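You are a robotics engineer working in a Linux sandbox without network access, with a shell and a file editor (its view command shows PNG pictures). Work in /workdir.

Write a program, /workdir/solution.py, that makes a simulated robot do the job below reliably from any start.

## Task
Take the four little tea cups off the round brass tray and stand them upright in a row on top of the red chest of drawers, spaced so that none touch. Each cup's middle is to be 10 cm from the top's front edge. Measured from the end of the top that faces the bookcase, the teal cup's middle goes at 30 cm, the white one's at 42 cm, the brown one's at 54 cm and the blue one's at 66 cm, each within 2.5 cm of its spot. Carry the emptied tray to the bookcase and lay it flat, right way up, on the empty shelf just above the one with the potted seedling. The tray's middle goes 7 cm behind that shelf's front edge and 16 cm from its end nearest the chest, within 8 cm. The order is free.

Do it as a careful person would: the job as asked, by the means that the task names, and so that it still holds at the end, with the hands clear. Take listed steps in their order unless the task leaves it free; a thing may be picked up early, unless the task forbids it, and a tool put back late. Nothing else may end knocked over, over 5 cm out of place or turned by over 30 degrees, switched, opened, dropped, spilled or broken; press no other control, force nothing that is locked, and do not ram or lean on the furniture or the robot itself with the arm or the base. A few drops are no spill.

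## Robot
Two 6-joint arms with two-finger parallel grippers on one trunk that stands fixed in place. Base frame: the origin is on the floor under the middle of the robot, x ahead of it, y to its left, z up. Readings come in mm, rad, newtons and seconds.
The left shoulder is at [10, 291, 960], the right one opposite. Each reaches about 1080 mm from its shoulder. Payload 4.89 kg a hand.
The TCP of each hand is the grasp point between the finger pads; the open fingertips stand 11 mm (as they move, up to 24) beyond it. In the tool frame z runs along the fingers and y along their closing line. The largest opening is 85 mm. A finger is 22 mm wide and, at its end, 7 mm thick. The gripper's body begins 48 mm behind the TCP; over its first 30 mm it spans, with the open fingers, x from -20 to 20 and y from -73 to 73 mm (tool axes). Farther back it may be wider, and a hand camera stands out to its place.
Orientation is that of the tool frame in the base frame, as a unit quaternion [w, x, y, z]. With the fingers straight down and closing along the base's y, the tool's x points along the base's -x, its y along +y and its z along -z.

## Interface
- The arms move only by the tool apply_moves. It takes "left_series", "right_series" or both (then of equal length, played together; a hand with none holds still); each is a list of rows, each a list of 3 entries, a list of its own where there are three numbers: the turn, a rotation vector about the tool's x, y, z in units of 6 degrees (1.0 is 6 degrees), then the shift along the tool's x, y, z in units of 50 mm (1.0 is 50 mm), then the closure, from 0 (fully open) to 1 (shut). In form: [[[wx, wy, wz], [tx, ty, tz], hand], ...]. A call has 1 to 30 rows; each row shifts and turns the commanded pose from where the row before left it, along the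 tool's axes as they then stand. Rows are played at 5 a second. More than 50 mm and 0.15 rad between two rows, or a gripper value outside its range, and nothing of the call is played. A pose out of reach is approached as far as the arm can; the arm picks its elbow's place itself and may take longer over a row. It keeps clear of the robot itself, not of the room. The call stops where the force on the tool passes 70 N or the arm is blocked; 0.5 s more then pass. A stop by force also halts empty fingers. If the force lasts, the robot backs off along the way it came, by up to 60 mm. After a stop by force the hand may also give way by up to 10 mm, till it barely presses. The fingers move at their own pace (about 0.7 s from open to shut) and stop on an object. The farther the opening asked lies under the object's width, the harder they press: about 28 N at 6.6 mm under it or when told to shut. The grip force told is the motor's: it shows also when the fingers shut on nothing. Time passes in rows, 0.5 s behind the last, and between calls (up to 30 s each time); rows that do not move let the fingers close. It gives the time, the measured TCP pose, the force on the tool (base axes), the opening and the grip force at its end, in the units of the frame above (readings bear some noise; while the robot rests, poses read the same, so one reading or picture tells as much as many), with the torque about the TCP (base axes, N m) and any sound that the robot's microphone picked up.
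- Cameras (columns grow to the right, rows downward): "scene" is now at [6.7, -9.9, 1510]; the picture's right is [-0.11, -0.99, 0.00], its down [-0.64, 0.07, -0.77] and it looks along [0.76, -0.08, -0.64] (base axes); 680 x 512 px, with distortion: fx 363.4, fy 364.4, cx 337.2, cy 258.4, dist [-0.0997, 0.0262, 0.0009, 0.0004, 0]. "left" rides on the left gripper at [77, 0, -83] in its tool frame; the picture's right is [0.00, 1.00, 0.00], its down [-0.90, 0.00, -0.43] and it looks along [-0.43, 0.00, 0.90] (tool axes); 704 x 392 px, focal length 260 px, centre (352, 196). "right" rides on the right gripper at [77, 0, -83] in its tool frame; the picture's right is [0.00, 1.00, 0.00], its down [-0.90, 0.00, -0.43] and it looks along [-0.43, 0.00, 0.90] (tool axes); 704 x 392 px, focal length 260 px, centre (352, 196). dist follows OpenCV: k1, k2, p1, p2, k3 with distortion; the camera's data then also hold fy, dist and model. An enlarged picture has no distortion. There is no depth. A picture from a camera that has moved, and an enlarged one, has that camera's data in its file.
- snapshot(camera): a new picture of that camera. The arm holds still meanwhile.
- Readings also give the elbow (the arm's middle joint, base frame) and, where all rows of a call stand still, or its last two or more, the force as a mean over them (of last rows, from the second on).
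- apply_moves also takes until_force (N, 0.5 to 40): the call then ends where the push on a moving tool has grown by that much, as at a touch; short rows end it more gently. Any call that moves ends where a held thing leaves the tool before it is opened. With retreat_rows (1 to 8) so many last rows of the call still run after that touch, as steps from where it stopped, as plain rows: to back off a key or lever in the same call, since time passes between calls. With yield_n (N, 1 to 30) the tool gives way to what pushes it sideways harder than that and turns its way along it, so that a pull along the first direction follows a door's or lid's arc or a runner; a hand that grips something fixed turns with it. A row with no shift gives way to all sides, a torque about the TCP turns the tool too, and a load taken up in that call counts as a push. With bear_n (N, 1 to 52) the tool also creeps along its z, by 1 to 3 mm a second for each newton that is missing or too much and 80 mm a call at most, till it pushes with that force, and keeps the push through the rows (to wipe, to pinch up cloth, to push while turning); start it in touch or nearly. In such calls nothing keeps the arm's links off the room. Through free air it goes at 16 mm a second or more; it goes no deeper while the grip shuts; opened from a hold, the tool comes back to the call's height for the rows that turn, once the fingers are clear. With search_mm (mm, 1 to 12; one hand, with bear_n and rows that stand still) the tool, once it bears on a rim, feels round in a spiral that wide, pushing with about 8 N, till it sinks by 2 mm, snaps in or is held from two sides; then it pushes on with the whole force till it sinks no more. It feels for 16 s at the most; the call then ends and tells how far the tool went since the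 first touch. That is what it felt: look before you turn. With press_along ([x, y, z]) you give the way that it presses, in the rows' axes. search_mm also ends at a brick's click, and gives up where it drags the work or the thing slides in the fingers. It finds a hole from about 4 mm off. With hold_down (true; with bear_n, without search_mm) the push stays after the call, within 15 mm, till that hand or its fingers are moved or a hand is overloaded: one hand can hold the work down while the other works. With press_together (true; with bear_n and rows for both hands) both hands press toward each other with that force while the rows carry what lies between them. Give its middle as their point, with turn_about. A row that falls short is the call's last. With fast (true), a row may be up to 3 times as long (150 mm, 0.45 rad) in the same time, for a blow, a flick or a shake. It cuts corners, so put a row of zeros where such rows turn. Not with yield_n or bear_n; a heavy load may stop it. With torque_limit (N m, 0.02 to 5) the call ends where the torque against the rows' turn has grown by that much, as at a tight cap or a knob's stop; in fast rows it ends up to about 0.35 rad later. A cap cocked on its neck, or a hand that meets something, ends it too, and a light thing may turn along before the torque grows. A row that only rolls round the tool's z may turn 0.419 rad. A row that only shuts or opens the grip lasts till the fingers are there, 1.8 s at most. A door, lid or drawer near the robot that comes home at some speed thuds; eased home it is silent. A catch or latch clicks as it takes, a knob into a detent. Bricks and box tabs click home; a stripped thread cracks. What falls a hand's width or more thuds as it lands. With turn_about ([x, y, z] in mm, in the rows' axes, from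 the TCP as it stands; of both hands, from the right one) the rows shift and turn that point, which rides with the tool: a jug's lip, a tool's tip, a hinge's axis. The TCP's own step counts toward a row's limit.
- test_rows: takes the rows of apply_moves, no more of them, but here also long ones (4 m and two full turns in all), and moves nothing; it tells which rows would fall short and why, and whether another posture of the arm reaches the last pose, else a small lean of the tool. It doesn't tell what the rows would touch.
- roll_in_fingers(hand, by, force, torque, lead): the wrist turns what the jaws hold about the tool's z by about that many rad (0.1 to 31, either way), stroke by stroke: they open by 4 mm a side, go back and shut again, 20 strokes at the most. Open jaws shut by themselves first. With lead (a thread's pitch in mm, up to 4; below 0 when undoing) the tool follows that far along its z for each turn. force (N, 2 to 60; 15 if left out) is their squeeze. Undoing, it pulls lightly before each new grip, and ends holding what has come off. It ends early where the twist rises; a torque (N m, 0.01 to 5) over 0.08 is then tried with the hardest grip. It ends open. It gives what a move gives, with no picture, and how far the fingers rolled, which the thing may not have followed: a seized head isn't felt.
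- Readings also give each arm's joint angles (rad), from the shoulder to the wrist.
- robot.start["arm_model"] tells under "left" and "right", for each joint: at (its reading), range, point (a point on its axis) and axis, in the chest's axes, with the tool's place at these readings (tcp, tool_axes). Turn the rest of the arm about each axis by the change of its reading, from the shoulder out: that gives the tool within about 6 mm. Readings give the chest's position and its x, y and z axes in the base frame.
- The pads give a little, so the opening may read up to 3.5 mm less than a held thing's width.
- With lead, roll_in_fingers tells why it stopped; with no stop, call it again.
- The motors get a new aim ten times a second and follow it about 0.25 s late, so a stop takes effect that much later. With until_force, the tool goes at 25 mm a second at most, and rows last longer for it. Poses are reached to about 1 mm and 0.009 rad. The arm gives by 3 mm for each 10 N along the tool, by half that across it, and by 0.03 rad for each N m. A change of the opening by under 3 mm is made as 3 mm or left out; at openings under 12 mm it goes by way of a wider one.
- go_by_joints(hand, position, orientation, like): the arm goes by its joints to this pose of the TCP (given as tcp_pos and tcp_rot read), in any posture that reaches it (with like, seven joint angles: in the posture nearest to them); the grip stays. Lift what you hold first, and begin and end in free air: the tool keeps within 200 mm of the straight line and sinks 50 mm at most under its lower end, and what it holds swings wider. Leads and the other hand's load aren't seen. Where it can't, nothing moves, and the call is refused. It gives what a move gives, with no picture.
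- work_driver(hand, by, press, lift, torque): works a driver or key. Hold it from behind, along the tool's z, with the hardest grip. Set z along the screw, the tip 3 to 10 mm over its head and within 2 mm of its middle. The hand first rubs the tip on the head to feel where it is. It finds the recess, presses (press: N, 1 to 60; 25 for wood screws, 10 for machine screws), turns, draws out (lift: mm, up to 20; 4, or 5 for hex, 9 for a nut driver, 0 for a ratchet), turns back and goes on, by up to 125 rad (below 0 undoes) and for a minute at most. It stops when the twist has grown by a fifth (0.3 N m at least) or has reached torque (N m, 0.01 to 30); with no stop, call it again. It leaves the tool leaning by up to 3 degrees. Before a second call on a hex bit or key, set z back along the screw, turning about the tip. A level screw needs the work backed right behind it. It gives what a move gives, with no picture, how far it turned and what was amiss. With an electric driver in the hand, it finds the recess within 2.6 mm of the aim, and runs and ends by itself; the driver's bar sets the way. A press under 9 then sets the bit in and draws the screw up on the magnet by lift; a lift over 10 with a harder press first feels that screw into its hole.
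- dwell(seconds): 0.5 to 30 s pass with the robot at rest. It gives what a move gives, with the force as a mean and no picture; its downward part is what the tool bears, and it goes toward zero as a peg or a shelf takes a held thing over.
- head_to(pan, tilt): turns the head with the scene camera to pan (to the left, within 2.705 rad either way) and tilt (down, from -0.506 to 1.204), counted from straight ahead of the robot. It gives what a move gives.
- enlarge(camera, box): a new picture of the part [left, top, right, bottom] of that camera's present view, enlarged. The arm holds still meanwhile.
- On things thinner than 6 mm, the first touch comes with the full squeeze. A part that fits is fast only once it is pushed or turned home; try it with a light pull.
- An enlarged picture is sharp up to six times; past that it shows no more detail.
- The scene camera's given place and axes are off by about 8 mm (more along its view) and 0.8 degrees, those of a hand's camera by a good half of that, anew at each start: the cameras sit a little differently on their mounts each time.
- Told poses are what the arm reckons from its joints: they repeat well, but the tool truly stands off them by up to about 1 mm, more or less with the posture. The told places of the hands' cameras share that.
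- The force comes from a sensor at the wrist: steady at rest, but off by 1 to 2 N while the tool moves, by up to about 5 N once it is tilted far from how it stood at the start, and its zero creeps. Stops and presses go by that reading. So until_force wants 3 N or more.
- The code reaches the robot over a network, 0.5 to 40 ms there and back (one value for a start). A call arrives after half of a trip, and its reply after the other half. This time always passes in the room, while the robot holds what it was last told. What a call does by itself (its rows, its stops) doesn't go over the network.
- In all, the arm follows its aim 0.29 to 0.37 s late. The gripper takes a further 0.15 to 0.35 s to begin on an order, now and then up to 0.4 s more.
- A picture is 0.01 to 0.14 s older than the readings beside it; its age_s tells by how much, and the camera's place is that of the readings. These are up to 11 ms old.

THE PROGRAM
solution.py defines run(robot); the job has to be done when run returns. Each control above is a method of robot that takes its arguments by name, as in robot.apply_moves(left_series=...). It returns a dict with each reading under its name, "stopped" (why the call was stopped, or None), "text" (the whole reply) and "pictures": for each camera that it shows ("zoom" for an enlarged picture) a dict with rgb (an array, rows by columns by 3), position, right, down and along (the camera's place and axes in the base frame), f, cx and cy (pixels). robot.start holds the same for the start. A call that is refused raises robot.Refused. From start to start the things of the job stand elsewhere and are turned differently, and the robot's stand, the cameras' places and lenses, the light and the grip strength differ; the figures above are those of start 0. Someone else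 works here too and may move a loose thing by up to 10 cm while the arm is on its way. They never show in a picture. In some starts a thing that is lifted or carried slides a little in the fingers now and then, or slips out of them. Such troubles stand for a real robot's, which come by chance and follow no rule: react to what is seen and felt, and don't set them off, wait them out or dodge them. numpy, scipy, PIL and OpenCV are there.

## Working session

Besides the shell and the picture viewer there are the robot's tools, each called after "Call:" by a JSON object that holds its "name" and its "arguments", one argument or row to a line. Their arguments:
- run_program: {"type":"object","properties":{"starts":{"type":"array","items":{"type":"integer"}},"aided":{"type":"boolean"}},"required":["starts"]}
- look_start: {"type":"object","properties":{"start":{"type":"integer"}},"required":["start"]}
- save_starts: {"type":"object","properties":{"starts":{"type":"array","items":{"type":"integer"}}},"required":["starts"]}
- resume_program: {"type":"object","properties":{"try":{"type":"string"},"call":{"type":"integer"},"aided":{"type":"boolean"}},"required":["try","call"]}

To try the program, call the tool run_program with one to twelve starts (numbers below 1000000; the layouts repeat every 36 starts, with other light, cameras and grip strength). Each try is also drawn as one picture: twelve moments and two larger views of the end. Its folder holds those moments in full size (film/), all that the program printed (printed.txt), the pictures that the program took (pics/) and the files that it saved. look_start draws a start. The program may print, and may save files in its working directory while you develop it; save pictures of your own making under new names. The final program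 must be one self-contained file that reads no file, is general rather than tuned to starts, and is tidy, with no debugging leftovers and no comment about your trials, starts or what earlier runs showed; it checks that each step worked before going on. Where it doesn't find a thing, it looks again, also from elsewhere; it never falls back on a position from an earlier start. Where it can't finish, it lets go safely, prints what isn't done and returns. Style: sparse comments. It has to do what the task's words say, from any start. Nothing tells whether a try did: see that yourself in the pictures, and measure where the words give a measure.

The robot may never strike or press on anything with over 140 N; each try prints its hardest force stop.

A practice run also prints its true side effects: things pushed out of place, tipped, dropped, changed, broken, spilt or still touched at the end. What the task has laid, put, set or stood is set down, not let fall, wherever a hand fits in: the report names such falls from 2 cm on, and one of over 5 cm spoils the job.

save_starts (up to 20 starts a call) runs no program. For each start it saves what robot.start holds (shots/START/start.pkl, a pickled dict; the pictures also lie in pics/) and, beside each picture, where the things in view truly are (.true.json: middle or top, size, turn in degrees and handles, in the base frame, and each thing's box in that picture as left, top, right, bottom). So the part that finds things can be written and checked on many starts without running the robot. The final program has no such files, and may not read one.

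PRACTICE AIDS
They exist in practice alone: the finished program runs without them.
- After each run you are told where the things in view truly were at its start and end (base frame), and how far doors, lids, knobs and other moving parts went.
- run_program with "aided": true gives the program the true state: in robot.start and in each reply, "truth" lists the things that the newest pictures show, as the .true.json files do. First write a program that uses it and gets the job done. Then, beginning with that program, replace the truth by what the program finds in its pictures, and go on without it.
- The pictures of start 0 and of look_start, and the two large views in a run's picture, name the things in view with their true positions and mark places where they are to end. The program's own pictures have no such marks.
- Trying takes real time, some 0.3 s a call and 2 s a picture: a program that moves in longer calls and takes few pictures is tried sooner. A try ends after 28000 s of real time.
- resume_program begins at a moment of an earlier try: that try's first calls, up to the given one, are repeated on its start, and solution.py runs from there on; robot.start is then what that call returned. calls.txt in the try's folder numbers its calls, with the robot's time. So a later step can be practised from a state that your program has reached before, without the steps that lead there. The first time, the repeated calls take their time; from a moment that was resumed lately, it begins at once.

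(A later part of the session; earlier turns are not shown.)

Call:
{"name": "run_program", "arguments": {
  "starts": [13,14,34,33,17,6],
  "aided": true
}}

```text
start 13: the program ran to its end; ended at 316 s after 200 calls; force stops 0; side effects: none; picture: runs/020_start13/film.png
truly, at the start (base frame, mm): tea cup middle [663.0, -232.0, 976.0], turned 115.0 degrees; apothecary chest top top [817.0, 150.0, 950.0], turned -90.0 degrees; tea cup middle [702.0, -295.0, 976.0], turned 115.0 degrees; tea cup middle [730.0, -178.0, 976.0], turned 115.0 degrees; tea cup middle [775.0, -250.0, 976.0], turned 115.0 degrees; offering tray middle [737.0, -246.0, 959.0], turned 115.0 degrees; bookcase fourth shelf top [842.0, -790.0, 1140.0], turned -90.0 degrees
truly, at the end (base frame, mm): tea cup middle [738.0, 319.0, 971.0], turned 115.0 degrees; apothecary chest top top [817.0, 150.0, 950.0], turned -90.0 degrees; tea cup middle [736.0, 200.0, 971.0], turned 150.0 degrees; tea cup middle [742.0, 76.0, 971.0], turned 113.0 degrees; tea cup middle [738.0, -41.0, 971.0], turned 104.0 degrees; offering tray middle [779.0, -571.0, 1149.0], turned 107.0 degrees; bookcase fourth shelf top [842.0, -790.0, 1140.0], turned -90.0 degrees; apothecary chest letters drawer middle [767.0, 504.0, 847.0], slid to 0.0 (shut 0.0, open 230.0)
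truly, parts that move: apothecary chest letters drawer slides from 0 (shut) to 230 (open) mm: 0 at the start, 0 to 0 on the way, 0 at the end; apothecary chest odds drawer slides from 0 (shut) to 230 (open) mm: 0 at the start, 0 to 0 on the way, 0 at the end; apothecary chest gifts drawer slides from 0 (shut) to 230 (open) mm: 0 at the start, 0 to 0 on the way, 0 at the end; apothecary chest keys drawer slides from 0 (shut) to 230 (open) mm: 0 at the start, 0 to 0 on the way, 0 at the end; apothecary chest tickets drawer slides from 0 (shut) to 230 (open) mm: 0 at the start, 0 to 0 on the way, 0 at the end; apothecary chest polish drawer slides from 0 (shut) to 230 (open) mm: 0 at the start, 0 to 0 on the way, 0 at the end; apothecary chest resins drawer slides from 0 (shut) to 230 (open) mm: 0 at the start, 0 to 0 on the way, 0 at the end; apothecary chest incense drawer slides from 0 (shut) to 230 (open) mm: 0 at the start, 0 to 0 on the way, 0 at the end
Done.

start 14: the program ran to its end; ended at 296 s after 195 calls; force stops 0; side effects: none; picture: runs/020_start14/film.png
truly, at the start (base frame, mm): tea cup middle [752.0, -182.0, 976.0], turned 23.0 degrees; apothecary chest top top [817.0, 150.0, 950.0], turned -90.0 degrees; tea cup middle [687.0, -218.0, 976.0], turned 23.0 degrees; tea cup middle [804.0, -251.0, 976.0], turned 23.0 degrees; tea cup middle [729.0, -293.0, 976.0], turned 23.0 degrees; offering tray middle [735.0, -255.0, 959.0], turned 23.0 degrees; bookcase fourth shelf top [842.0, -790.0, 1140.0], turned -90.0 degrees
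truly, at the end (base frame, mm): tea cup middle [737.0, 320.0, 971.0], turned 22.0 degrees; apothecary chest top top [817.0, 150.0, 950.0], turned -90.0 degrees; tea cup middle [738.0, 199.0, 971.0], turned 23.0 degrees; tea cup middle [736.0, 79.0, 971.0], turned 73.0 degrees; tea cup middle [737.0, -40.0, 971.0], turned 22.0 degrees; offering tray middle [774.0, -571.0, 1149.0], turned 5.0 degrees; bookcase fourth shelf top [842.0, -790.0, 1140.0], turned -90.0 degrees; brass water pot middle [721.0, 560.0, 1011.0], turned 90.0 degrees; apothecary chest letters drawer middle [767.0, 504.0, 847.0], slid to 0.0 (shut 0.0, open 230.0)
truly, parts that move: apothecary chest letters drawer slides from 0 (shut) to 230 (open) mm: 0 at the start, 0 to 0 on the way, 0 at the end; apothecary chest odds drawer slides from 0 (shut) to 230 (open) mm: 0 at the start, 0 to 0 on the way, 0 at the end; apothecary chest gifts drawer slides from 0 (shut) to 230 (open) mm: 0 at the start, 0 to 0 on the way, 0 at the end; apothecary chest keys drawer slides from 0 (shut) to 230 (open) mm: 0 at the start, 0 to 0 on the way, 0 at the end; apothecary chest polish drawer slides from 0 (shut) to 230 (open) mm: 0 at the start, 0 to 0 on the way, 0 at the end; apothecary chest tickets drawer slides from 0 (shut) to 230 (open) mm: 0 at the start, 0 to 0 on the way, 0 at the end; apothecary chest resins drawer slides from 0 (shut) to 230 (open) mm: 0 at the start, 0 to 0 on the way, 0 at the end; apothecary chest incense drawer slides from 0 (shut) to 230 (open) mm: 0 at the start, 0 to 0 on the way, 0 at the end
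Done.

start 34: the program ran to its end; ended at 341 s after 219 calls; force stops 0; side effects: none; picture: runs/020_start34/film.png
truly, at the start (base frame, mm): tea cup middle [654.0, -236.0, 976.0], turned 117.0 degrees; apothecary chest top top [817.0, 150.0, 950.0], turned -90.0 degrees; tea cup middle [695.0, -297.0, 976.0], turned 117.0 degrees; tea cup middle [718.0, -179.0, 976.0], turned 117.0 degrees; tea cup middle [766.0, -249.0, 976.0], turned 117.0 degrees; offering tray middle [728.0, -247.0, 959.0], turned 117.0 degrees; bookcase fourth shelf top [842.0, -790.0, 1140.0], turned -90.0 degrees
truly, at the end (base frame, mm): tea cup middle [734.0, 315.0, 971.0], turned 112.0 degrees; apothecary chest top top [817.0, 150.0, 950.0], turned -90.0 degrees; tea cup middle [735.0, 196.0, 971.0], turned 118.0 degrees; tea cup middle [736.0, 77.0, 971.0], turned 117.0 degrees; tea cup middle [736.0, -46.0, 971.0], turned 147.0 degrees; offering tray middle [770.0, -572.0, 1149.0], turned 105.0 degrees; bookcase fourth shelf top [842.0, -790.0, 1140.0], turned -90.0 degrees; apothecary chest letters drawer middle [767.0, 504.0, 847.0], slid to 0.0 (shut 0.0, open 230.0)
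truly, parts that move: apothecary chest letters drawer slides from 0 (shut) to 230 (open) mm: 0 at the start, 0 to 0 on the way, 0 at the end; apothecary chest odds drawer slides from 0 (shut) to 230 (open) mm: 0 at the start, 0 to 0 on the way, 0 at the end; apothecary chest gifts drawer slides from 0 (shut) to 230 (open) mm: 0 at the start, 0 to 0 on the way, 0 at the end; apothecary chest keys drawer slides from 0 (shut) to 230 (open) mm: 0 at the start, 0 to 0 on the way, 0 at the end; apothecary chest tickets drawer slides from 0 (shut) to 230 (open) mm: 0 at the start, 0 to 0 on the way, 0 at the end; apothecary chest polish drawer slides from 0 (shut) to 230 (open) mm: 0 at the start, 0 to 0 on the way, 0 at the end; apothecary chest resins drawer slides from 0 (shut) to 230 (open) mm: 0 at the start, 0 to 0 on the way, 0 at the end; apothecary chest incense drawer slides from 0 (shut) to 230 (open) mm: 0 at the start, 0 to 0 on the way, 0 at the end
Trying again, as the blue cup slid down in the fingers.
Done.

start 33: the program ran to its end; ended at 326 s after 202 calls; force stops 0; side effects: none; picture: runs/020_start33/film.png
truly, at the start (base frame, mm): tea cup middle [708.0, -195.0, 976.0], turned 159.0 degrees; apothecary chest top top [867.0, 250.0, 950.0], turned -90.0 degrees; tea cup middle [780.0, -214.0, 976.0], turned 159.0 degrees; tea cup middle [718.0, -109.0, 976.0], turned 159.0 degrees; tea cup middle [801.0, -131.0, 976.0], turned 159.0 degrees; offering tray middle [771.0, -154.0, 959.0], turned 159.0 degrees; bookcase fourth shelf top [892.0, -690.0, 1140.0], turned -90.0 degrees
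truly, at the end (base frame, mm): tea cup middle [789.0, 418.0, 971.0], turned 134.0 degrees; apothecary chest top top [867.0, 250.0, 950.0], turned -90.0 degrees; tea cup middle [789.0, 297.0, 971.0], turned 137.0 degrees; tea cup middle [788.0, 179.0, 971.0], turned 158.0 degrees; tea cup middle [789.0, 58.0, 971.0], turned 159.0 degrees; offering tray middle [825.0, -474.0, 1149.0], turned 147.0 degrees; bookcase fourth shelf top [892.0, -690.0, 1140.0], turned -90.0 degrees
truly, parts that move: apothecary chest odds drawer slides from 0 (shut) to 230 (open) mm: 0 at the start, 0 to 0 on the way, 0 at the end; apothecary chest gifts drawer slides from 0 (shut) to 230 (open) mm: 0 at the start, 0 to 0 on the way, 0 at the end; apothecary chest keys drawer slides from 0 (shut) to 230 (open) mm: 0 at the start, 0 to 0 on the way, 0 at the end; apothecary chest tickets drawer slides from 0 (shut) to 230 (open) mm: 0 at the start, 0 to 0 on the way, 0 at the end; apothecary chest polish drawer slides from 0 (shut) to 230 (open) mm: 0 at the start, 0 to 0 on the way, 0 at the end; apothecary chest letters drawer slides from 0 (shut) to 230 (open) mm: 0 at the start, 0 to 0 on the way, 0 at the end; apothecary chest resins drawer slides from 0 (shut) to 230 (open) mm: 0 at the start, 0 to 0 on the way, 0 at the end; apothecary chest incense drawer slides from 0 (shut) to 230 (open) mm: 0 at the start, 0 to 0 on the way, 0 at the end
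Done.

start 17: the program ran to its end; ended at 373 s after 234 calls; force stops 0; side effects: none; picture: runs/020_start17/film.png
truly, at the start (base frame, mm): tea cup middle [646.0, -76.0, 976.0], turned 90.0 degrees; apothecary chest top top [817.0, 250.0, 950.0], turned -90.0 degrees; tea cup middle [655.0, -150.0, 976.0], turned 90.0 degrees; tea cup middle [730.0, -55.0, 976.0], turned 90.0 degrees; tea cup middle [740.0, -140.0, 976.0], turned 90.0 degrees; offering tray middle [707.0, -120.0, 959.0], turned 90.0 degrees; bookcase fourth shelf top [842.0, -690.0, 1140.0], turned -90.0 degrees
truly, at the end (base frame, mm): tea cup middle [735.0, 418.0, 971.0], turned 92.0 degrees; apothecary chest top top [817.0, 250.0, 950.0], turned -90.0 degrees; tea cup middle [734.0, 298.0, 971.0], turned 93.0 degrees; tea cup middle [734.0, 178.0, 971.0], turned 147.0 degrees; tea cup middle [733.0, 56.0, 971.0], turned 90.0 degrees; offering tray middle [779.0, -473.0, 1149.0], turned 78.0 degrees; bookcase fourth shelf top [842.0, -690.0, 1140.0], turned -90.0 degrees; apothecary chest polish drawer middle [767.0, 368.0, 847.0], slid to 0.0 (shut 0.0, open 230.0)
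truly, parts that move: apothecary chest polish drawer slides from 0 (shut) to 230 (open) mm: 0 at the start, 0 to 0 on the way, 0 at the end; apothecary chest odds drawer slides from 0 (shut) to 230 (open) mm: 0 at the start, 0 to 0 on the way, 0 at the end; apothecary chest gifts drawer slides from 0 (shut) to 230 (open) mm: 0 at the start, 0 to 0 on the way, 0 at the end; apothecary chest keys drawer slides from 0 (shut) to 230 (open) mm: 0 at the start, 0 to 0 on the way, 0 at the end; apothecary chest tickets drawer slides from 0 (shut) to 230 (open) mm: 0 at the start, 0 to 0 on the way, 0 at the end; apothecary chest letters drawer slides from 0 (shut) to 230 (open) mm: 0 at the start, 0 to 0 on the way, 0 at the end; apothecary chest resins drawer slides from 0 (shut) to 230 (open) mm: 0 at the start, 0 to 0 on the way, 0 at the end; apothecary chest incense drawer slides from 0 (shut) to 230 (open) mm: 0 at the start, 0 to 0 on the way, 0 at the end
Trying again, as the load slid out of the fingers.
Trying again, as the blue cup or its neighbour is not where it was.
Done.

start 6: the program ran to its end; ended at 349 s after 215 calls; force stops 0; side effects: none; picture: runs/020_start6/film.png
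truly, at the start (base frame, mm): tea cup middle [755.0, -215.0, 976.0], turned -158.0 degrees; apothecary chest top top [867.0, 250.0, 950.0], turned -90.0 degrees; tea cup middle [820.0, -179.0, 976.0], turned -157.0 degrees; tea cup middle [703.0, -146.0, 976.0], turned -157.0 degrees; tea cup middle [778.0, -104.0, 976.0], turned -157.0 degrees; offering tray middle [772.0, -142.0, 959.0], turned -157.0 degrees; bookcase fourth shelf top [892.0, -690.0, 1140.0], turned -90.0 degrees
truly, at the end (base frame, mm): tea cup middle [786.0, 418.0, 971.0], turned -127.0 degrees; apothecary chest top top [867.0, 250.0, 950.0], turned -90.0 degrees; tea cup middle [787.0, 296.0, 971.0], turned -158.0 degrees; tea cup middle [790.0, 175.0, 971.0], turned -158.0 degrees; tea cup middle [789.0, 55.0, 971.0], turned -147.0 degrees; offering tray middle [823.0, -473.0, 1149.0], turned -169.0 degrees; bookcase fourth shelf top [892.0, -690.0, 1140.0], turned -90.0 degrees
truly, parts that move: apothecary chest odds drawer slides from 0 (shut) to 230 (open) mm: 0 at the start, 0 to 0 on the way, 0 at the end; apothecary chest gifts drawer slides from 0 (shut) to 230 (open) mm: 0 at the start, 0 to 0 on the way, 0 at the end; apothecary chest keys drawer slides from 0 (shut) to 230 (open) mm: 0 at the start, 0 to 0 on the way, 0 at the end; apothecary chest tickets drawer slides from 0 (shut) to 230 (open) mm: 0 at the start, 0 to 0 on the way, 0 at the end; apothecary chest polish drawer slides from 0 (shut) to 230 (open) mm: 0 at the start, 0 to 0 on the way, 0 at the end; apothecary chest letters drawer slides from 0 (shut) to 230 (open) mm: 0 at the start, 0 to 0 on the way, 0 at the end; apothecary chest resins drawer slides from 0 (shut) to 230 (open) mm: 0 at the start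, 0 to 0 on the way, 0 at the end; apothecary chest incense drawer slides from 0 (shut) to 230 (open) mm: 0 at the start, 0 to 0 on the way, 0 at the end
Trying again, as the brown cup or its neighbour is not where it was.
Done.
```

```bash
cd /workdir && ls runs/020_start34; grep -n -v "seen err" runs/020_start34/dev.txt | sed -n '95,150p' | cut -c1-330
```

```text
calls.txt
dev.txt
film
film.png
pics
pics.pkl
printed.txt
solution.py
98:98 148.6 left 3 ['holding', 'set_down', 'line'] [654.9, -238.3, 1004.0] F [-0.1, 0.3, 0.3] T [-0.01, 0.0, 0.01] w 57.6 29.1  
99:99 150.0 left 11 ['holding', 'set_down', 'line'] [654.1, -238.2, 1003.2] F [-0.6, 0.5, 0.9] T [0.0, -0.1, 0.01] w 57.6 29.1 stopped in row 4 (left hand): the force on the tool changed by as much as was asked; the commanded pose now lies on the row's line, as far along as the tool got 
100:100 151.2 left 1 ['move_cup', 'holding', 'jaws'] [654.0, -238.3, 1003.2] F [-0.8, 0.4, 0.6] T [-0.03, -0.09, 0.01] w 76.4 0.0  
101:101 152.6 left 4 ['move_cup', 'line'] [654.1, -237.9, 1072.2] F [-1.1, 1.2, 0.4] T [-0.16, -0.15, 0.02] w 76.4 0.2  
102:102 157.3 left 20 ['look_over', 'park', 'travel'] [327.9, 438.8, 899.9] F [-0.7, -0.6, -0.2] T [0.08, -0.11, -0.01] w 76.4 0.0  
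103:104 158.5 enlarge scene ['see_tray', 'zoom', 'enlarge'] [('cup', [655, -236, 976], 0), ('cup', [695, -297, 976], 0), ('cup', [736, 77, 971], 0), ('cup', [766, -249, 976], 0), ('ray', [728, -247, 959], 0)]
104:106 160.0 enlarge scene ['look_over', 'zoom', 'enlarge'] [('cup', [655, -236, 976], 0), ('cup', [695, -297, 976], 0), ('cup', [736, 77, 971], 0), ('cup', [766, -249, 976], 0), ('ray', [728, -247, 959], 0)]
105:# seen {'blue': array([ 655., -237.,  998.]), 'teal': array([ 766., -250.,  998.]), 'brown': array([ 696., -298.,  998.]), 'white': array([737.,  75., 993.])} [ 727. -248.  950.] {}
107:# move Move(colour='blue', hand='left', pick=Pose(p=array([ 655.8, -237.6,  992.7]), az=130, tilt=-15, roll=0.0), drop=Pose(p=array([735. , 313.4, 987.7]), az=130, tilt=-15, roll=0.0))
108:107 165.8 left 21 ['move_cup', 'travel'] [659.6, -237.3, 1077.5] F [-0.1, 0.4, 0.5] T [-0.06, 0.01, -0.02] w 76.4 0.1  
109:108 166.7 left 1 ['move_cup', 'aim_at_cup', 'line'] [656.6, -237.1, 1081.9] F [-0.7, 0.4, 0.6] T [-0.05, -0.09, -0.01] w 76.4 0.1  
110:109 166.7 snapshot left ['move_cup', 'aim_at_cup', 'look'] [('cup', [655, -236, 976], 0), ('cup', [695, -297, 976], 0), ('cup', [736, 77, 971], 0), ('cup', [766, -249, 976], 0), ('ray', [728, -247, 959], 0)]
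111:110 167.8 left 2 ['move_cup', 'aim_at_cup', 'line'] [654.9, -238.1, 1034.1] F [-0.5, 0.4, 0.4] T [-0.06, -0.05, 0.0] w 76.4 0.0  
112:111 167.8 snapshot left ['move_cup', 'aim_at_cup', 'look'] [('cup', [655, -236, 976], 0), ('cup', [695, -297, 976], 0), ('cup', [736, 77, 971], 0), ('cup', [766, -249, 976], 0), ('ray', [728, -247, 959], 0)]
113:112 168.8 left 1 ['move_cup', 'line'] [656.4, -238.3, 1022.2] F [-1.1, 0.3, 0.9] T [-0.02, -0.11, 0.01] w 76.4 0.0  
114:113 170.6 left 5 ['move_cup', 'holding', 'line'] [655.9, -237.3, 992.7] F [-0.9, 1.3, 1.2] T [-0.15, -0.09, -0.02] w 76.4 0.1  
115:114 171.8 left 1 ['move_cup', 'holding', 'jaws'] [656.0, -237.2, 993.0] F [-0.3, 1.2, 1.8] T [-0.11, -0.04, -0.03] w 60.8 28.9  
116:115 173.4 left 5 ['move_cup', 'holding', 'carry'] [654.7, -238.3, 1017.2] F [0.0, 0.5, -0.3] T [-0.06, 0.02, -0.03] w 60.8 28.4  
117:116 175.1 left 5 ['move_cup', 'carry'] [656.0, -237.1, 1052.1] F [-0.8, 0.7, -0.3] T [-0.1, -0.11, -0.01] w 60.8 28.3  
118:117 175.1 snapshot left ['move_cup', 'look'] [('cup', [655, -236, 1035], 0), ('cup', [695, -297, 976], 0), ('cup', [736, 77, 971], 0), ('cup', [766, -249, 976], 0), ('ray', [728, -247, 959], 0)]
119:118 181.4 left 28 ['move_cup', 'carry'] [736.5, 312.3, 1047.5] F [-0.4, 0.3, 0.3] T [-0.02, -0.06, -0.01] w 58.3 30.8  
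120:119 184.1 left 10 ['move_cup', 'carry'] [735.1, 313.2, 999.7] F [-0.5, 0.2, 0.0] T [-0.02, -0.05, 0.0] w 58.3 31.2  
121:120 186.1 left 11 ['move_cup', 'line'] [735.0, 313.0, 988.6] F [-0.8, 0.9, 1.0] T [-0.14, -0.1, 0.0] w 58.3 30.9 stopped in row 8 (left hand): the force on the tool changed by as much as was asked; the commanded pose now lies on the row's line, as far along as the tool got 
122:121 187.5 left 1 ['move_cup', 'jaws'] [735.0, 313.0, 988.6] F [-0.8, 1.2, 0.8] T [-0.14, -0.09, -0.01] w 84.7 0.0  
123:122 189.2 left 5 ['move_cup', 'line'] [735.2, 313.1, 1073.2] F [-0.6, 0.8, 0.0] T [-0.11, -0.09, -0.01] w 84.7 0.1  
124:123 194.0 left 21 ['look_over', 'park', 'travel'] [330.0, 440.1, 900.8] F [-1.2, 0.4, 0.3] T [-0.06, -0.18, -0.03] w 84.7 0.0  
125:125 195.3 enlarge scene ['see_tray', 'zoom', 'enlarge'] [('cup', [734, 315, 971], 0), ('cup', [695, -297, 976], 0), ('cup', [736, 77, 971], 0), ('cup', [766, -249, 976], 0), ('ray', [728, -247, 959], 0)]
126:127 196.7 enlarge scene ['look_over', 'zoom', 'enlarge'] [('cup', [734, 315, 971], 0), ('cup', [695, -297, 976], 0), ('cup', [736, 77, 971], 0), ('cup', [766, -249, 976], 0), ('ray', [728, -247, 959], 0)]
127:129 198.0 enlarge scene ['look_over', 'zoom', 'enlarge'] [('cup', [734, 315, 971], 0), ('cup', [695, -297, 976], 0), ('cup', [736, 77, 971], 0), ('cup', [766, -249, 976], 0), ('ray', [728, -247, 959], 0)]
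128:# seen {'teal': array([ 766., -250.,  998.]), 'brown': array([ 696., -298.,  998.]), 'white': array([737.,  76., 993.]), 'blue': array([735., 313., 993.])} [ 727. -247.  950.] {}
130:# move Move(colour='teal', hand='left', pick=Pose(p=array([ 768.6, -251.1,  993.5]), az=160, tilt=-35, roll=0.0), drop=Pose(p=array([740. , -45.1, 988.5]), az=-170, tilt=-35, roll=0.0))
131:130 205.4 left 30 ['move_cup', 'travel'] [717.3, -170.8, 1060.9] F [1.3, 0.9, 0.6] T [-0.13, 0.22, -0.08] w 76.0 0.0  
132:131 206.9 left 4 ['move_cup', 'travel'] [768.9, -250.4, 1083.0] F [0.6, 0.7, 2.2] T [-0.03, 0.26, -0.08] w 76.0 0.1  
133:132 207.7 left 1 ['move_cup', 'aim_at_cup', 'line'] [769.3, -251.3, 1082.6] F [0.1, 0.5, 1.1] T [-0.04, 0.1, -0.06] w 76.0 0.1  
134:133 207.7 snapshot left ['move_cup', 'aim_at_cup', 'look'] [('cup', [734, 315, 971], 0), ('cup', [695, -297, 976], 0), ('cup', [736, 77, 971], 0), ('cup', [766, -249, 976], 0), ('ray', [728, -247, 959], 0)]
135:134 208.8 left 2 ['move_cup', 'aim_at_cup', 'line'] [769.3, -251.3, 1034.9] F [0.3, 0.3, 2.2] T [0.02, 0.2, -0.05] w 76.0 0.1  
136:135 208.8 snapshot left ['move_cup', 'aim_at_cup', 'look'] [('cup', [734, 315, 971], 0), ('cup', [695, -297, 976], 0), ('cup', [736, 77, 971], 0), ('cup', [766, -249, 976], 0), ('ray', [728, -247, 959], 0)]
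137:136 209.7 left 1 ['move_cup', 'line'] [769.3, -251.5, 1023.0] F [0.0, 0.5, 1.8] T [-0.01, 0.14, -0.05] w 76.0 0.1  
138:137 211.5 left 5 ['move_cup', 'holding', 'line'] [769.3, -251.6, 993.6] F [0.8, 0.7, 1.6] T [-0.03, 0.23, -0.07] w 76.0 0.0  
139:138 212.8 left 1 ['move_cup', 'holding', 'jaws'] [769.2, -251.6, 993.8] F [0.9, 0.5, 2.2] T [-0.04, 0.26, -0.08] w 61.2 31.2  
140:139 214.4 left 5 ['move_cup', 'holding', 'carry'] [770.3, -251.2, 1017.8] F [-0.6, 0.8, 0.4] T [-0.07, 0.01, -0.06] w 61.2 31.9  
141:140 215.4 left 2 ['move_cup', 'carry'] [768.8, -251.8, 1028.3] F [-0.4, 0.4, 0.1] T [-0.03, 0.02, -0.03] w 61.2 31.3  
142:141 215.4 snapshot left ['move_cup', 'look'] [('cup', [734, 315, 971], 0), ('cup', [695, -297, 976], 0), ('cup', [736, 77, 971], 0), ('cup', [766, -250, 1011], 1), ('ray', [728, -247, 959], 0)]
143:142 218.6 left 12 ['move_cup', 'carry'] [739.1, -44.7, 1023.5] F [0.5, -0.2, 1.1] T [-0.04, 0.19, 0.01] w 61.2 31.7  
144:144 219.9 enlarge scene ['confirm_neighbours', 'zoom', 'enlarge'] [('cup', [734, 315, 971], 0), ('cup', [695, -297, 976], 0), ('cup', [736, 77, 971], 0), ('cup', [736, -45, 1006], 0), ('ray', [728, -247, 959], 0)]
145:145 219.9 snapshot left ['move_cup', 'confirm_neighbours', 'look'] [('cup', [734, 315, 971], 0), ('cup', [695, -297, 976], 0), ('cup', [736, 77, 971], 0), ('cup', [736, -45, 1006], 0), ('ray', [728, -247, 959], 0)]
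146:146 221.6 left 5 ['move_cup', 'carry'] [740.8, -45.3, 1000.2] F [1.0, 0.6, 1.1] T [-0.11, 0.25, -0.03] w 61.2 31.7  
147:147 223.7 left 11 ['move_cup', 'line'] [739.7, -45.0, 989.0] F [1.1, 0.5, 2.0] T [-0.12, 0.25, -0.04] w 61.2 32.1 stopped in row 8 (left hand): the force on the tool changed by as much as was asked; the commanded pose now lies on the row's line, as far along as the tool got 
148:148 224.9 left 1 ['move_cup', 'jaws'] [739.6, -45.0, 989.0] F [1.0, 0.9, 1.9] T [-0.16, 0.28, -0.05] w 84.7 0.0  
149:149 226.5 left 5 ['move_cup', 'line'] [739.5, -44.8, 1073.4] F [1.2, 0.3, 0.6] T [-0.06, 0.19, 0.0] w 84.7 0.0  
150:150 233.2 left 30 ['look_over', 'park', 'travel'] [328.7, 438.2, 898.5] F [-0.7, 0.4, 0.1] T [-0.06, -0.1, 0.0] w 84.7 0.0  
151:152 234.4 enlarge scene ['see_tray', 'zoom', 'enlarge'] [('cup', [734, 315, 971], 0), ('cup', [695, -297, 976], 0), ('cup', [736, 77, 971], 0), ('cup', [736, -46, 971], 0), ('ray', [728, -247, 959], 0)]
152:154 235.8 enlarge scene ['look_over', 'zoom', 'enlarge'] [('cup', [734, 315, 971], 0), ('cup', [695, -297, 976], 0), ('cup', [736, 77, 971], 0), ('cup', [736, -46, 971], 0), ('ray', [728, -247, 959], 0)]
153:156 237.2 enlarge scene ['look_over', 'zoom', 'enlarge'] [('cup', [734, 315, 971], 0), ('cup', [695, -297, 976], 0), ('cup', [736, 77, 971], 0), ('cup', [736, -46, 971], 0), ('ray', [728, -247, 959], 0)]
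154:# seen {'brown': array([ 696., -298.,  998.]), 'teal': array([738., -47., 993.]), 'white': array([737.,  76., 993.]), 'blue': array([735., 313., 993.])} [ 727. -247.  950.] {}
156:# move Move(colour='brown', hand='left', pick=Pose(p=array([ 696.3, -301. ,  993.5]), az=100, tilt=-35, roll=0.0), drop=Pose(p=array([735.7, 191.6, 988.5]), az=100, tilt=-35, roll=0.0))
```

```bash
cd /workdir && grep -n "^#" runs/020_start17/dev.txt | cut -c1-300; grep -n "^#" runs/020_start6/dev.txt | grep -v err | cut -c1-300
```

```text
32:# chest [ 634.4 -242.1  950. ] -0.04 350.0 8
33:# chest err [-4.6 -2.1 -0. ]
35:# seen {'teal': array([ 740., -140.,  998.]), 'blue': array([647., -76., 998.]), 'brown': array([ 656., -150.,  998.]), 'white': array([731., -56., 998.])} [ 706. -120.  950.] {}
36:# seen err {'teal': array([-0.2, -0.1]), 'blue': array([ 1.1, -0.3]), 'brown': array([0.6, 0.2]), 'white': array([ 0.8, -0.5])} [-0.6  0. ]
61:# shelf [ 81.  -70.1 189.3]
62:# shelf err [-1.7 -2.1 -0.8]
65:# seen {'teal': array([ 740., -140.,  998.]), 'blue': array([647., -76., 998.]), 'brown': array([ 656., -150.,  998.]), 'white': array([731., -55., 998.])} [ 706. -120.  950.] {}
66:# seen err {'teal': array([-0.2, -0.1]), 'blue': array([ 1. , -0.3]), 'brown': array([0.5, 0.3]), 'white': array([ 0.8, -0.5])} [-0.7  0.1]
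67:# move Move(colour='white', hand='left', pick=Pose(p=array([730.8, -55.5, 993. ]), az=-120, tilt=0, roll=0.0), drop=Pose(p=array([734.6, 177.9, 988. ]), az=-120, tilt=0, roll=0.0))
85:# seen {'blue': array([647., -76., 998.]), 'teal': array([ 740., -140.,  998.]), 'brown': array([ 656., -150.,  998.]), 'white': array([737.,  85., 993.])} [ 706. -120.  950.] {}
86:# seen err {'blue': array([ 1.1, -0.3]), 'teal': array([-0.1, -0.1]), 'brown': array([0.5, 0.2]), 'white': array([ 1.5, -0.1])} [-0.9 -0.1]
87:# move Move(colour='white', hand='left', pick=Pose(p=array([737.5,  84.9, 988. ]), az=-180, tilt=0, roll=0.0), drop=Pose(p=array([734.6, 177.9, 988. ]), az=-170, tilt=0, roll=0.0))
107:# seen {'blue': array([647., -76., 998.]), 'teal': array([ 740., -140.,  998.]), 'brown': array([ 656., -150.,  998.]), 'white': array([736., 178., 993.])} [ 706. -120.  950.] {}
108:# seen err {'blue': array([ 1.1, -0.3]), 'teal': array([-0.2, -0.1]), 'brown': array([0.5, 0.2]), 'white': array([ 1.7, -0.2])} [-0.5 -0.1]
109:# move Move(colour='teal', hand='left', pick=Pose(p=array([ 741.1, -140.1,  993.1]), az=-180, tilt=-15, roll=0.0), drop=Pose(p=array([735.9,  57.9, 988.1]), az=-180, tilt=-15, roll=0.0))
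131:# seen {'blue': array([647., -76., 998.]), 'brown': array([ 656., -150.,  998.]), 'teal': array([734.,  56., 993.]), 'white': array([736., 178., 993.])} [ 706. -120.  950.] {}
132:# seen err {'blue': array([ 1.1, -0.3]), 'brown': array([0.5, 0.2]), 'teal': array([ 1.1, -0.2]), 'white': array([ 1.8, -0.1])} [-0.7 -0.1]
133:# move Move(colour='brown', hand='left', pick=Pose(p=array([ 655.5, -149.8,  993. ]), az=-110, tilt=0, roll=0.0), drop=Pose(p=array([734.7, 297.9, 988. ]), az=-110, tilt=0, roll=0.0))
156:# seen {'blue': array([647., -76., 998.]), 'teal': array([734.,  56., 993.]), 'white': array([736., 178., 993.]), 'brown': array([735., 298., 993.])} [ 706. -120.  950.] {}
157:# seen err {'blue': array([ 1.2, -0.3]), 'teal': array([ 1.1, -0.2]), 'white': array([ 1.8, -0.1]), 'brown': array([ 0.6, -0.5])} [-0.6 -0.1]
158:# move Move(colour='blue', hand='left', pick=Pose(p=array([647.2, -76.3, 993. ]), az=-180, tilt=0, roll=0.0), drop=Pose(p=array([734.8, 417.9, 988. ]), az=170, tilt=0, roll=0.0))
169:# seen {'blue': array([ 683., -147.,  998.]), 'teal': array([734.,  56., 993.]), 'white': array([736., 178., 993.]), 'brown': array([735., 298., 993.])} [ 706. -120.  950.] {}
170:# seen err {'blue': array([ 0.7, -0.5]), 'teal': array([ 1. , -0.3]), 'white': array([ 1.7, -0.2]), 'brown': array([ 0.6, -0.4])} [-0.8 -0.1]
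171:# move Move(colour='blue', hand='left', pick=Pose(p=array([ 682.4, -148.4,  993.1]), az=-110, tilt=12, roll=0.0), drop=Pose(p=array([734.4, 416.9, 988.1]), az=-110, tilt=12, roll=0.0))
194:# seen {'teal': array([734.,  56., 993.]), 'white': array([736., 178., 993.]), 'blue': array([736., 416., 993.]), 'brown': array([735., 298., 993.])} [ 706. -120.  950.] {}
195:# seen err {'teal': array([ 0.9, -0.2]), 'white': array([ 1.6, -0.1]), 'blue': array([ 0.8, -1.6]), 'brown': array([ 0.5, -0.3])} [-0.8 -0. ]
196:# move None
199:# tray err [-3.6 -0.3]
210:# seen {'teal': array([734.,  56., 993.]), 'white': array([736., 178., 993.]), 'blue': array([736., 416., 993.]), 'brown': array([735., 298., 993.])} [ 692. -121.  950.] {}
211:# seen err {'teal': array([ 1. , -0.2]), 'white': array([ 1.6, -0.1]), 'blue': array([ 0.8, -1.6]), 'brown': array([ 0.5, -0.4])} [-1.1 -0.6]
212:# move None
215:# tray err [-6.2  0.7]
221:# held [ 3.4 -2.   0. ]
232:# seen {'teal': array([734.,  56., 993.]), 'white': array([736., 178., 993.]), 'blue': array([736., 416., 993.]), 'brown': array([734., 298., 993.])} [ 783. -475. 1139.] {}
233:# seen err {'teal': array([ 1. , -0.3]), 'white': array([ 1.7, -0.2]), 'blue': array([ 0.7, -1.7]), 'brown': array([ 0.5, -0.4])} [ 3.5 -2. ]
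234:# move None
235:# cpu 20 sim 373.3 calls 234 pics 82
32:# chest [ 691.  -244.7  949.6] 0.41 346.0 20
35:# seen {'blue': array([ 753., -215.,  998.]), 'teal': array([ 777., -105.,  998.]), 'brown': array([ 819., -179.,  998.]), 'white': array([ 703., -147.,  998.])} [ 769. -142.  950.] {}
62:# shelf [ 69.5 -67.5 190.5]
66:# seen {'blue': array([ 753., -215.,  998.]), 'teal': array([ 777., -105.,  998.]), 'white': array([ 703., -147.,  998.]), 'brown': array([ 819., -179.,  998.])} [ 769. -142.  950.] {}
68:# move Move(colour='teal', hand='left', pick=Pose(p=array([ 778.1, -104.9,  992.8]), az=170, tilt=-15, roll=0.0), drop=Pose(p=array([790.2,  56. , 987.8]), az=-180, tilt=-15, roll=0.0))
88:# seen {'blue': array([ 753., -215.,  998.]), 'white': array([ 703., -147.,  998.]), 'brown': array([ 819., -179.,  998.]), 'teal': array([787.,  55., 993.])} [ 769. -142.  950.] {}
90:# move Move(colour='white', hand='left', pick=Pose(p=array([ 702.8, -147.8,  992.7]), az=-90, tilt=12, roll=0.0), drop=Pose(p=array([788. , 175. , 987.7]), az=-90, tilt=12, roll=0.0))
112:# seen {'blue': array([ 753., -215.,  998.]), 'brown': array([ 819., -179.,  998.]), 'teal': array([787.,  55., 993.]), 'white': array([790., 174., 993.])} [ 770. -142.  950.] {}
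114:# move Move(colour='blue', hand='left', pick=Pose(p=array([ 756.2, -215. ,  993.5]), az=-180, tilt=-35, roll=0.0), drop=Pose(p=array([788.8, 417.4, 988.5]), az=-150, tilt=-35, roll=0.0))
137:# seen {'brown': array([ 819., -179.,  998.]), 'teal': array([787.,  55., 993.]), 'white': array([790., 174., 993.]), 'blue': array([786., 418., 993.])} [ 769. -142.  950.] {}
139:# move Move(colour='brown', hand='left', pick=Pose(p=array([ 820.4, -181.5,  993.5]), az=120, tilt=-35, roll=0.0), drop=Pose(p=array([788.2, 293.3, 988.5]), az=110, tilt=-35, roll=0.0))
150:# seen {'brown': array([ 760., -137.,  998.]), 'teal': array([788.,  55., 993.]), 'white': array([790., 174., 993.]), 'blue': array([786., 418., 993.])} [ 772. -142.  950.] {}
152:# move Move(colour='brown', hand='left', pick=Pose(p=array([ 760.8, -138.4,  992.8]), az=130, tilt=-15, roll=0.0), drop=Pose(p=array([788. , 295. , 987.8]), az=130, tilt=-15, roll=0.0))
175:# seen {'teal': array([788.,  55., 993.]), 'white': array([790., 174., 993.]), 'blue': array([786., 418., 993.]), 'brown': array([786., 295., 993.])} [ 772. -142.  950.] {}
177:# move None
191:# seen {'teal': array([788.,  55., 993.]), 'white': array([790., 174., 993.]), 'blue': array([786., 418., 993.]), 'brown': array([786., 295., 993.])} [ 748. -142.  950.] {}
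193:# move None
202:# held [-0.5 -2.1  0. ]
213:# seen {'teal': array([787.,  55., 993.]), 'white': array([790., 174., 993.]), 'blue': array([786., 418., 993.]), 'brown': array([786., 295., 993.])} [ 827. -475. 1138.] {}
215:# move None
216:# cpu 18 sim 348.7 calls 215 pics 75
```

```bash
cd /workdir && cp solution.py sol_020.py && rm -rf src_020 && cp -r src src_020 && cat src/z_tip.py src/z_inj_tip.py && sh mk.sh a_head.py b_arm.py c_move.py d_view.py e_find.py f_eyes.py g_plan.py h_job.py z_dev.py z_tip.py z_inj_tip.py
```

```text
def tip_cup(job, colour, where, rng):
    """Dev only: lays a cup on its side."""
    body, hand = job.body, 'left'
    job.keep_clear(but=colour)
    picks = cup_grips(body, hand, job.cups[colour], CUP.open, list(itertools.product((0, 12, 22, -15, -25, -35), range(-180, 180, 10))))
    picks = [p for w, p in picks if w > picks[0][0] - 5]
    floor = body.chest.corner[2] + (TRAY_FLOOR if job.on_tray(where) else 0)
    for _ in range(400):
        pick = picks[rng.integers(len(picks))]
        drop = Pose(at_height(where, floor + 31 + (0 if _ < 60 else 12 if _ < 200 else 30)), pick.az + rng.uniform(-170, 170), pick.tilt + rng.choice([-66, 66])).backed(-5)
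        high = lambda p: p._replace(p=at_height(p.p, floor + 110))
        if (abs(drop.tilt) < 70 and body.room(finger_points(drop, 76)) > 0 and body.clearance(hand, [drop, high(drop)], fingers=False) > 10
                and body.is_clear(hand, [high(pick)] + between(high(pick), high(drop), 25), 15) and body.route(hand, pick.moved(90 * UP))):
            break
    else:
        print('no tip', colour); return
    body.grip[hand] = closure(CUP.open)
    body.travel(hand, pick.moved(90 * UP))
    body.line(hand, pick.moved(30 * UP)); body.line(hand, pick, 6, until_force=5)
    body.jaws(hand, 50)
    body.line(hand, high(pick), 8)
    body.play(hand, between(high(pick), high(drop), 25))
    body.line(hand, drop.moved(15 * UP), 10)
    body.line(hand, drop.moved(-2 * UP), 2.5, until_force=4)
    body.jaws(hand, 76)
    body.line(hand, high(drop), 15)
    print('tipped', colour, np.round(where), round(drop.az), round(drop.tilt), pick.tilt)


_step = Job.step
_count = [0]
def step_inj(self):
    rng = np.random.default_rng(int(self.robot.start['pictures']['scene']['rgb'].sum()))
    when = rng.choice([0, 1, 2, 3], 2, replace=False)
    _count[0] += 1
    if _count[0] - 1 in (when[0] % 2, 3):
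        rng = np.random.default_rng(int(self.robot.start['pictures']['scene']['rgb'].sum()) + _count[0])
        self.look_over()
        move = self.next_move()
        if move and not self.fallen:
            colour = move.colour
            where = self.cups[colour] * 0.95 + 0.05 * self.tray if True else self.spot(colour) + [*rng.uniform((0, -15), (60, 15)), 0]
            tip_cup(self, colour, where, rng)
    return _step(self)
Job.step = step_inj
```

Call:
{"name": "run_program", "arguments": {
  "starts": [17,20,22,9],
  "aided": true
}}

```text
start 17: the program ran to its end; ended at 484 s after 277 calls; force stops 0; side effects: none; picture: runs/021_start17/film.png
truly, at the start (base frame, mm): tea cup middle [646.0, -76.0, 976.0], turned 90.0 degrees; apothecary chest top top [817.0, 250.0, 950.0], turned -90.0 degrees; tea cup middle [655.0, -150.0, 976.0], turned 90.0 degrees; tea cup middle [730.0, -55.0, 976.0], turned 90.0 degrees; tea cup middle [740.0, -140.0, 976.0], turned 90.0 degrees; offering tray middle [707.0, -120.0, 959.0], turned 90.0 degrees; bookcase fourth shelf top [842.0, -690.0, 1140.0], turned -90.0 degrees
truly, at the end (base frame, mm): tea cup middle [735.0, 421.0, 971.0], turned 71.0 degrees; apothecary chest top top [817.0, 250.0, 950.0], turned -90.0 degrees; tea cup middle [731.0, 297.0, 971.0], turned 73.0 degrees; tea cup middle [733.0, 182.0, 971.0], turned 67.0 degrees; tea cup middle [735.0, 59.0, 971.0], turned 90.0 degrees; offering tray middle [782.0, -477.0, 1149.0], turned 80.0 degrees; bookcase fourth shelf top [842.0, -690.0, 1140.0], turned -90.0 degrees; apothecary chest polish drawer middle [767.0, 368.0, 847.0], slid to 0.0 (shut 0.0, open 230.0)
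truly, parts that move: apothecary chest polish drawer slides from 0 (shut) to 230 (open) mm: 0 at the start, 0 to 0 on the way, 0 at the end; apothecary chest odds drawer slides from 0 (shut) to 230 (open) mm: 0 at the start, 0 to 0 on the way, 0 at the end; apothecary chest gifts drawer slides from 0 (shut) to 230 (open) mm: 0 at the start, 0 to 0 on the way, 0 at the end; apothecary chest keys drawer slides from 0 (shut) to 230 (open) mm: 0 at the start, 0 to 0 on the way, 0 at the end; apothecary chest tickets drawer slides from 0 (shut) to 230 (open) mm: 0 at the start, 0 to 0 on the way, 0 at the end; apothecary chest letters drawer slides from 0 (shut) to 230 (open) mm: 0 at the start, 0 to 0 on the way, 0 at the end; apothecary chest resins drawer slides from 0 (shut) to 230 (open) mm: 0 at the start, 0 to 0 on the way, 0 at the end; apothecary chest incense drawer slides from 0 (shut) to 230 (open) mm: 0 at the start, 0 to 0 on the way, 0 at the end
tipped white [729. -59. 995.] 93 -66 0
Trying again, as the brown cup slid down in the fingers.
tipped brown [ 660. -149.  995.] -38 41 -25
Done.

start 20: the program ran to its end; ended at 392 s after 234 calls; force stops 0; side effects: none; picture: runs/021_start20/film.png
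truly, at the start (base frame, mm): tea cup middle [766.0, -118.0, 976.0], turned -9.0 degrees; apothecary chest top top [817.0, 200.0, 950.0], turned -90.0 degrees; tea cup middle [692.0, -115.0, 976.0], turned -9.0 degrees; tea cup middle [774.0, -204.0, 976.0], turned -9.0 degrees; tea cup middle [688.0, -200.0, 976.0], turned -9.0 degrees; offering tray middle [713.0, -171.0, 959.0], turned -9.0 degrees
truly, at the end (base frame, mm): tea cup middle [739.0, 367.0, 971.0], turned -10.0 degrees; apothecary chest top top [817.0, 200.0, 950.0], turned -90.0 degrees; tea cup middle [740.0, 251.0, 971.0], turned 78.0 degrees; tea cup middle [738.0, 127.0, 971.0], turned -9.0 degrees; tea cup middle [737.0, 7.0, 971.0], turned -9.0 degrees; offering tray middle [775.0, -522.0, 1149.0], turned -20.0 degrees; bookcase fourth shelf top [842.0, -740.0, 1140.0], turned -90.0 degrees
truly, parts that move: apothecary chest odds drawer slides from 0 (shut) to 230 (open) mm: 0 at the start, 0 to 0 on the way, 0 at the end; apothecary chest gifts drawer slides from 0 (shut) to 230 (open) mm: 0 at the start, 0 to 0 on the way, 0 at the end; apothecary chest keys drawer slides from 0 (shut) to 230 (open) mm: 0 at the start, 0 to 0 on the way, 0 at the end; apothecary chest tickets drawer slides from 0 (shut) to 230 (open) mm: 0 at the start, 0 to 0 on the way, 0 at the end; apothecary chest polish drawer slides from 0 (shut) to 230 (open) mm: 0 at the start, 0 to 0 on the way, 0 at the end; apothecary chest letters drawer slides from 0 (shut) to 230 (open) mm: 0 at the start, 0 to 0 on the way, 0 at the end; apothecary chest resins drawer slides from 0 (shut) to 230 (open) mm: 0 at the start, 0 to 0 on the way, 0 at the end; apothecary chest incense drawer slides from 0 (shut)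 to 230 (open) mm: 0 at the start, 0 to 0 on the way, 0 at the end
tipped brown [ 693. -117.  996.] 113 -54 12
no tip white
Done.

start 22: the program ran to its end; ended at 551 s after 310 calls; force stops 0; side effects: none; picture: runs/021_start22/film.png
truly, at the start (base frame, mm): tea cup middle [615.0, 22.0, 976.0], turned 87.0 degrees; apothecary chest top top [767.0, 350.0, 950.0], turned -90.0 degrees; tea cup middle [620.0, -53.0, 976.0], turned 87.0 degrees; tea cup middle [699.0, 39.0, 976.0], turned 87.0 degrees; tea cup middle [706.0, -46.0, 976.0], turned 87.0 degrees; offering tray middle [674.0, -25.0, 959.0], turned 88.0 degrees; bookcase fourth shelf top [792.0, -590.0, 1140.0], turned -90.0 degrees
truly, at the end (base frame, mm): tea cup middle [685.0, 517.0, 971.0], turned 77.0 degrees; apothecary chest top top [767.0, 350.0, 950.0], turned -90.0 degrees; tea cup middle [685.0, 397.0, 971.0], turned 89.0 degrees; tea cup middle [688.0, 281.0, 971.0], turned 82.0 degrees; tea cup middle [687.0, 156.0, 971.0], turned 113.0 degrees; offering tray middle [724.0, -374.0, 1149.0], turned 74.0 degrees; bookcase fourth shelf top [792.0, -590.0, 1140.0], turned -90.0 degrees; apothecary chest polish drawer middle [717.0, 468.0, 847.0], slid to 0.0 (shut 0.0, open 230.0); apothecary chest holders drawer middle [717.0, 468.0, 708.0], slid to 0.0 (shut 0.0, open 230.0); book middle [766.0, -395.0, 904.0], turned 0.0 degrees; book middle [768.0, -478.0, 896.0], turned 0.0 degrees; book middle [763.0, -517.0, 923.0], turned 0.0 degrees; apothecary chest gifts drawer middle [717.0, 232.0, 847.0], slid to 0.0 (shut 0.0, open 230.0); book middle [779.0, -434.0, 896.0], turned 0.0 degrees
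truly, parts that move: apothecary chest polish drawer slides from 0 (shut) to 230 (open) mm: 0 at the start, 0 to 0 on the way, 0 at the end; apothecary chest holders drawer slides from 0 (shut) to 230 (open) mm: 0 at the start, 0 to 0 on the way, 0 at the end; apothecary chest gifts drawer slides from 0 (shut) to 230 (open) mm: 0 at the start, 0 to 0 on the way, 0 at the end; apothecary chest odds drawer slides from 0 (shut) to 230 (open) mm: 0 at the start, 0 to 0 on the way, 0 at the end; apothecary chest keys drawer slides from 0 (shut) to 230 (open) mm: 0 at the start, 0 to 0 on the way, 0 at the end; apothecary chest tickets drawer slides from 0 (shut) to 230 (open) mm: 0 at the start, 0 to 0 on the way, 0 at the end; apothecary chest letters drawer slides from 0 (shut) to 230 (open) mm: 0 at the start, 0 to 0 on the way, 0 at the end; apothecary chest resins drawer slides from 0 (shut) to 230 (open) mm: 0 at the start, 0 to 0 on the way, 0 at the end
tipped white [699.  36. 995.] 61 -44 22
Trying again, as the load met something (the arm fell short).
Trying again, as the load met something (the arm fell short).
tipped teal [704. -45. 995.] 52 -54 12
Done.

start 9: the program ran to its end; ended at 386 s after 231 calls; force stops 0; side effects: none; picture: runs/021_start9/film.png
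truly, at the start (base frame, mm): tea cup middle [675.0, -50.0, 976.0], turned 81.0 degrees; apothecary chest top top [817.0, 300.0, 950.0], turned -90.0 degrees; tea cup middle [673.0, -125.0, 976.0], turned 82.0 degrees; tea cup middle [761.0, -42.0, 976.0], turned 82.0 degrees; tea cup middle [758.0, -127.0, 976.0], turned 82.0 degrees; offering tray middle [729.0, -103.0, 959.0], turned 82.0 degrees; bookcase fourth shelf top [842.0, -640.0, 1140.0], turned -90.0 degrees
truly, at the end (base frame, mm): tea cup middle [739.0, 470.0, 971.0], turned -168.0 degrees; apothecary chest top top [817.0, 300.0, 950.0], turned -90.0 degrees; tea cup middle [737.0, 350.0, 971.0], turned 82.0 degrees; tea cup middle [736.0, 230.0, 971.0], turned 81.0 degrees; tea cup middle [737.0, 109.0, 971.0], turned 81.0 degrees; offering tray middle [775.0, -421.0, 1149.0], turned 71.0 degrees; bookcase fourth shelf top [842.0, -640.0, 1140.0], turned -90.0 degrees; apothecary chest polish drawer middle [767.0, 418.0, 847.0], slid to 0.0 (shut 0.0, open 230.0)
truly, parts that move: apothecary chest polish drawer slides from 0 (shut) to 230 (open) mm: 0 at the start, 0 to 0 on the way, 0 at the end; apothecary chest odds drawer slides from 0 (shut) to 230 (open) mm: 0 at the start, 0 to 0 on the way, 0 at the end; apothecary chest gifts drawer slides from 0 (shut) to 230 (open) mm: 0 at the start, 0 to 0 on the way, 0 at the end; apothecary chest keys drawer slides from 0 (shut) to 230 (open) mm: 0 at the start, 0 to 0 on the way, 0 at the end; apothecary chest tickets drawer slides from 0 (shut) to 230 (open) mm: 0 at the start, 0 to 0 on the way, 0 at the end; apothecary chest letters drawer slides from 0 (shut) to 230 (open) mm: 0 at the start, 0 to 0 on the way, 0 at the end; apothecary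 chest resins drawer slides from 0 (shut) to 230 (open) mm: 0 at the start, 0 to 0 on the way, 0 at the end; apothecary chest cones drawer slides from 0 (shut) to 230 (open) mm: 0 at the start, 0 to 0 on the way, 0 at the end
no tip teal
tipped blue [677. -53. 995.] -52 41 -25
Done.
```

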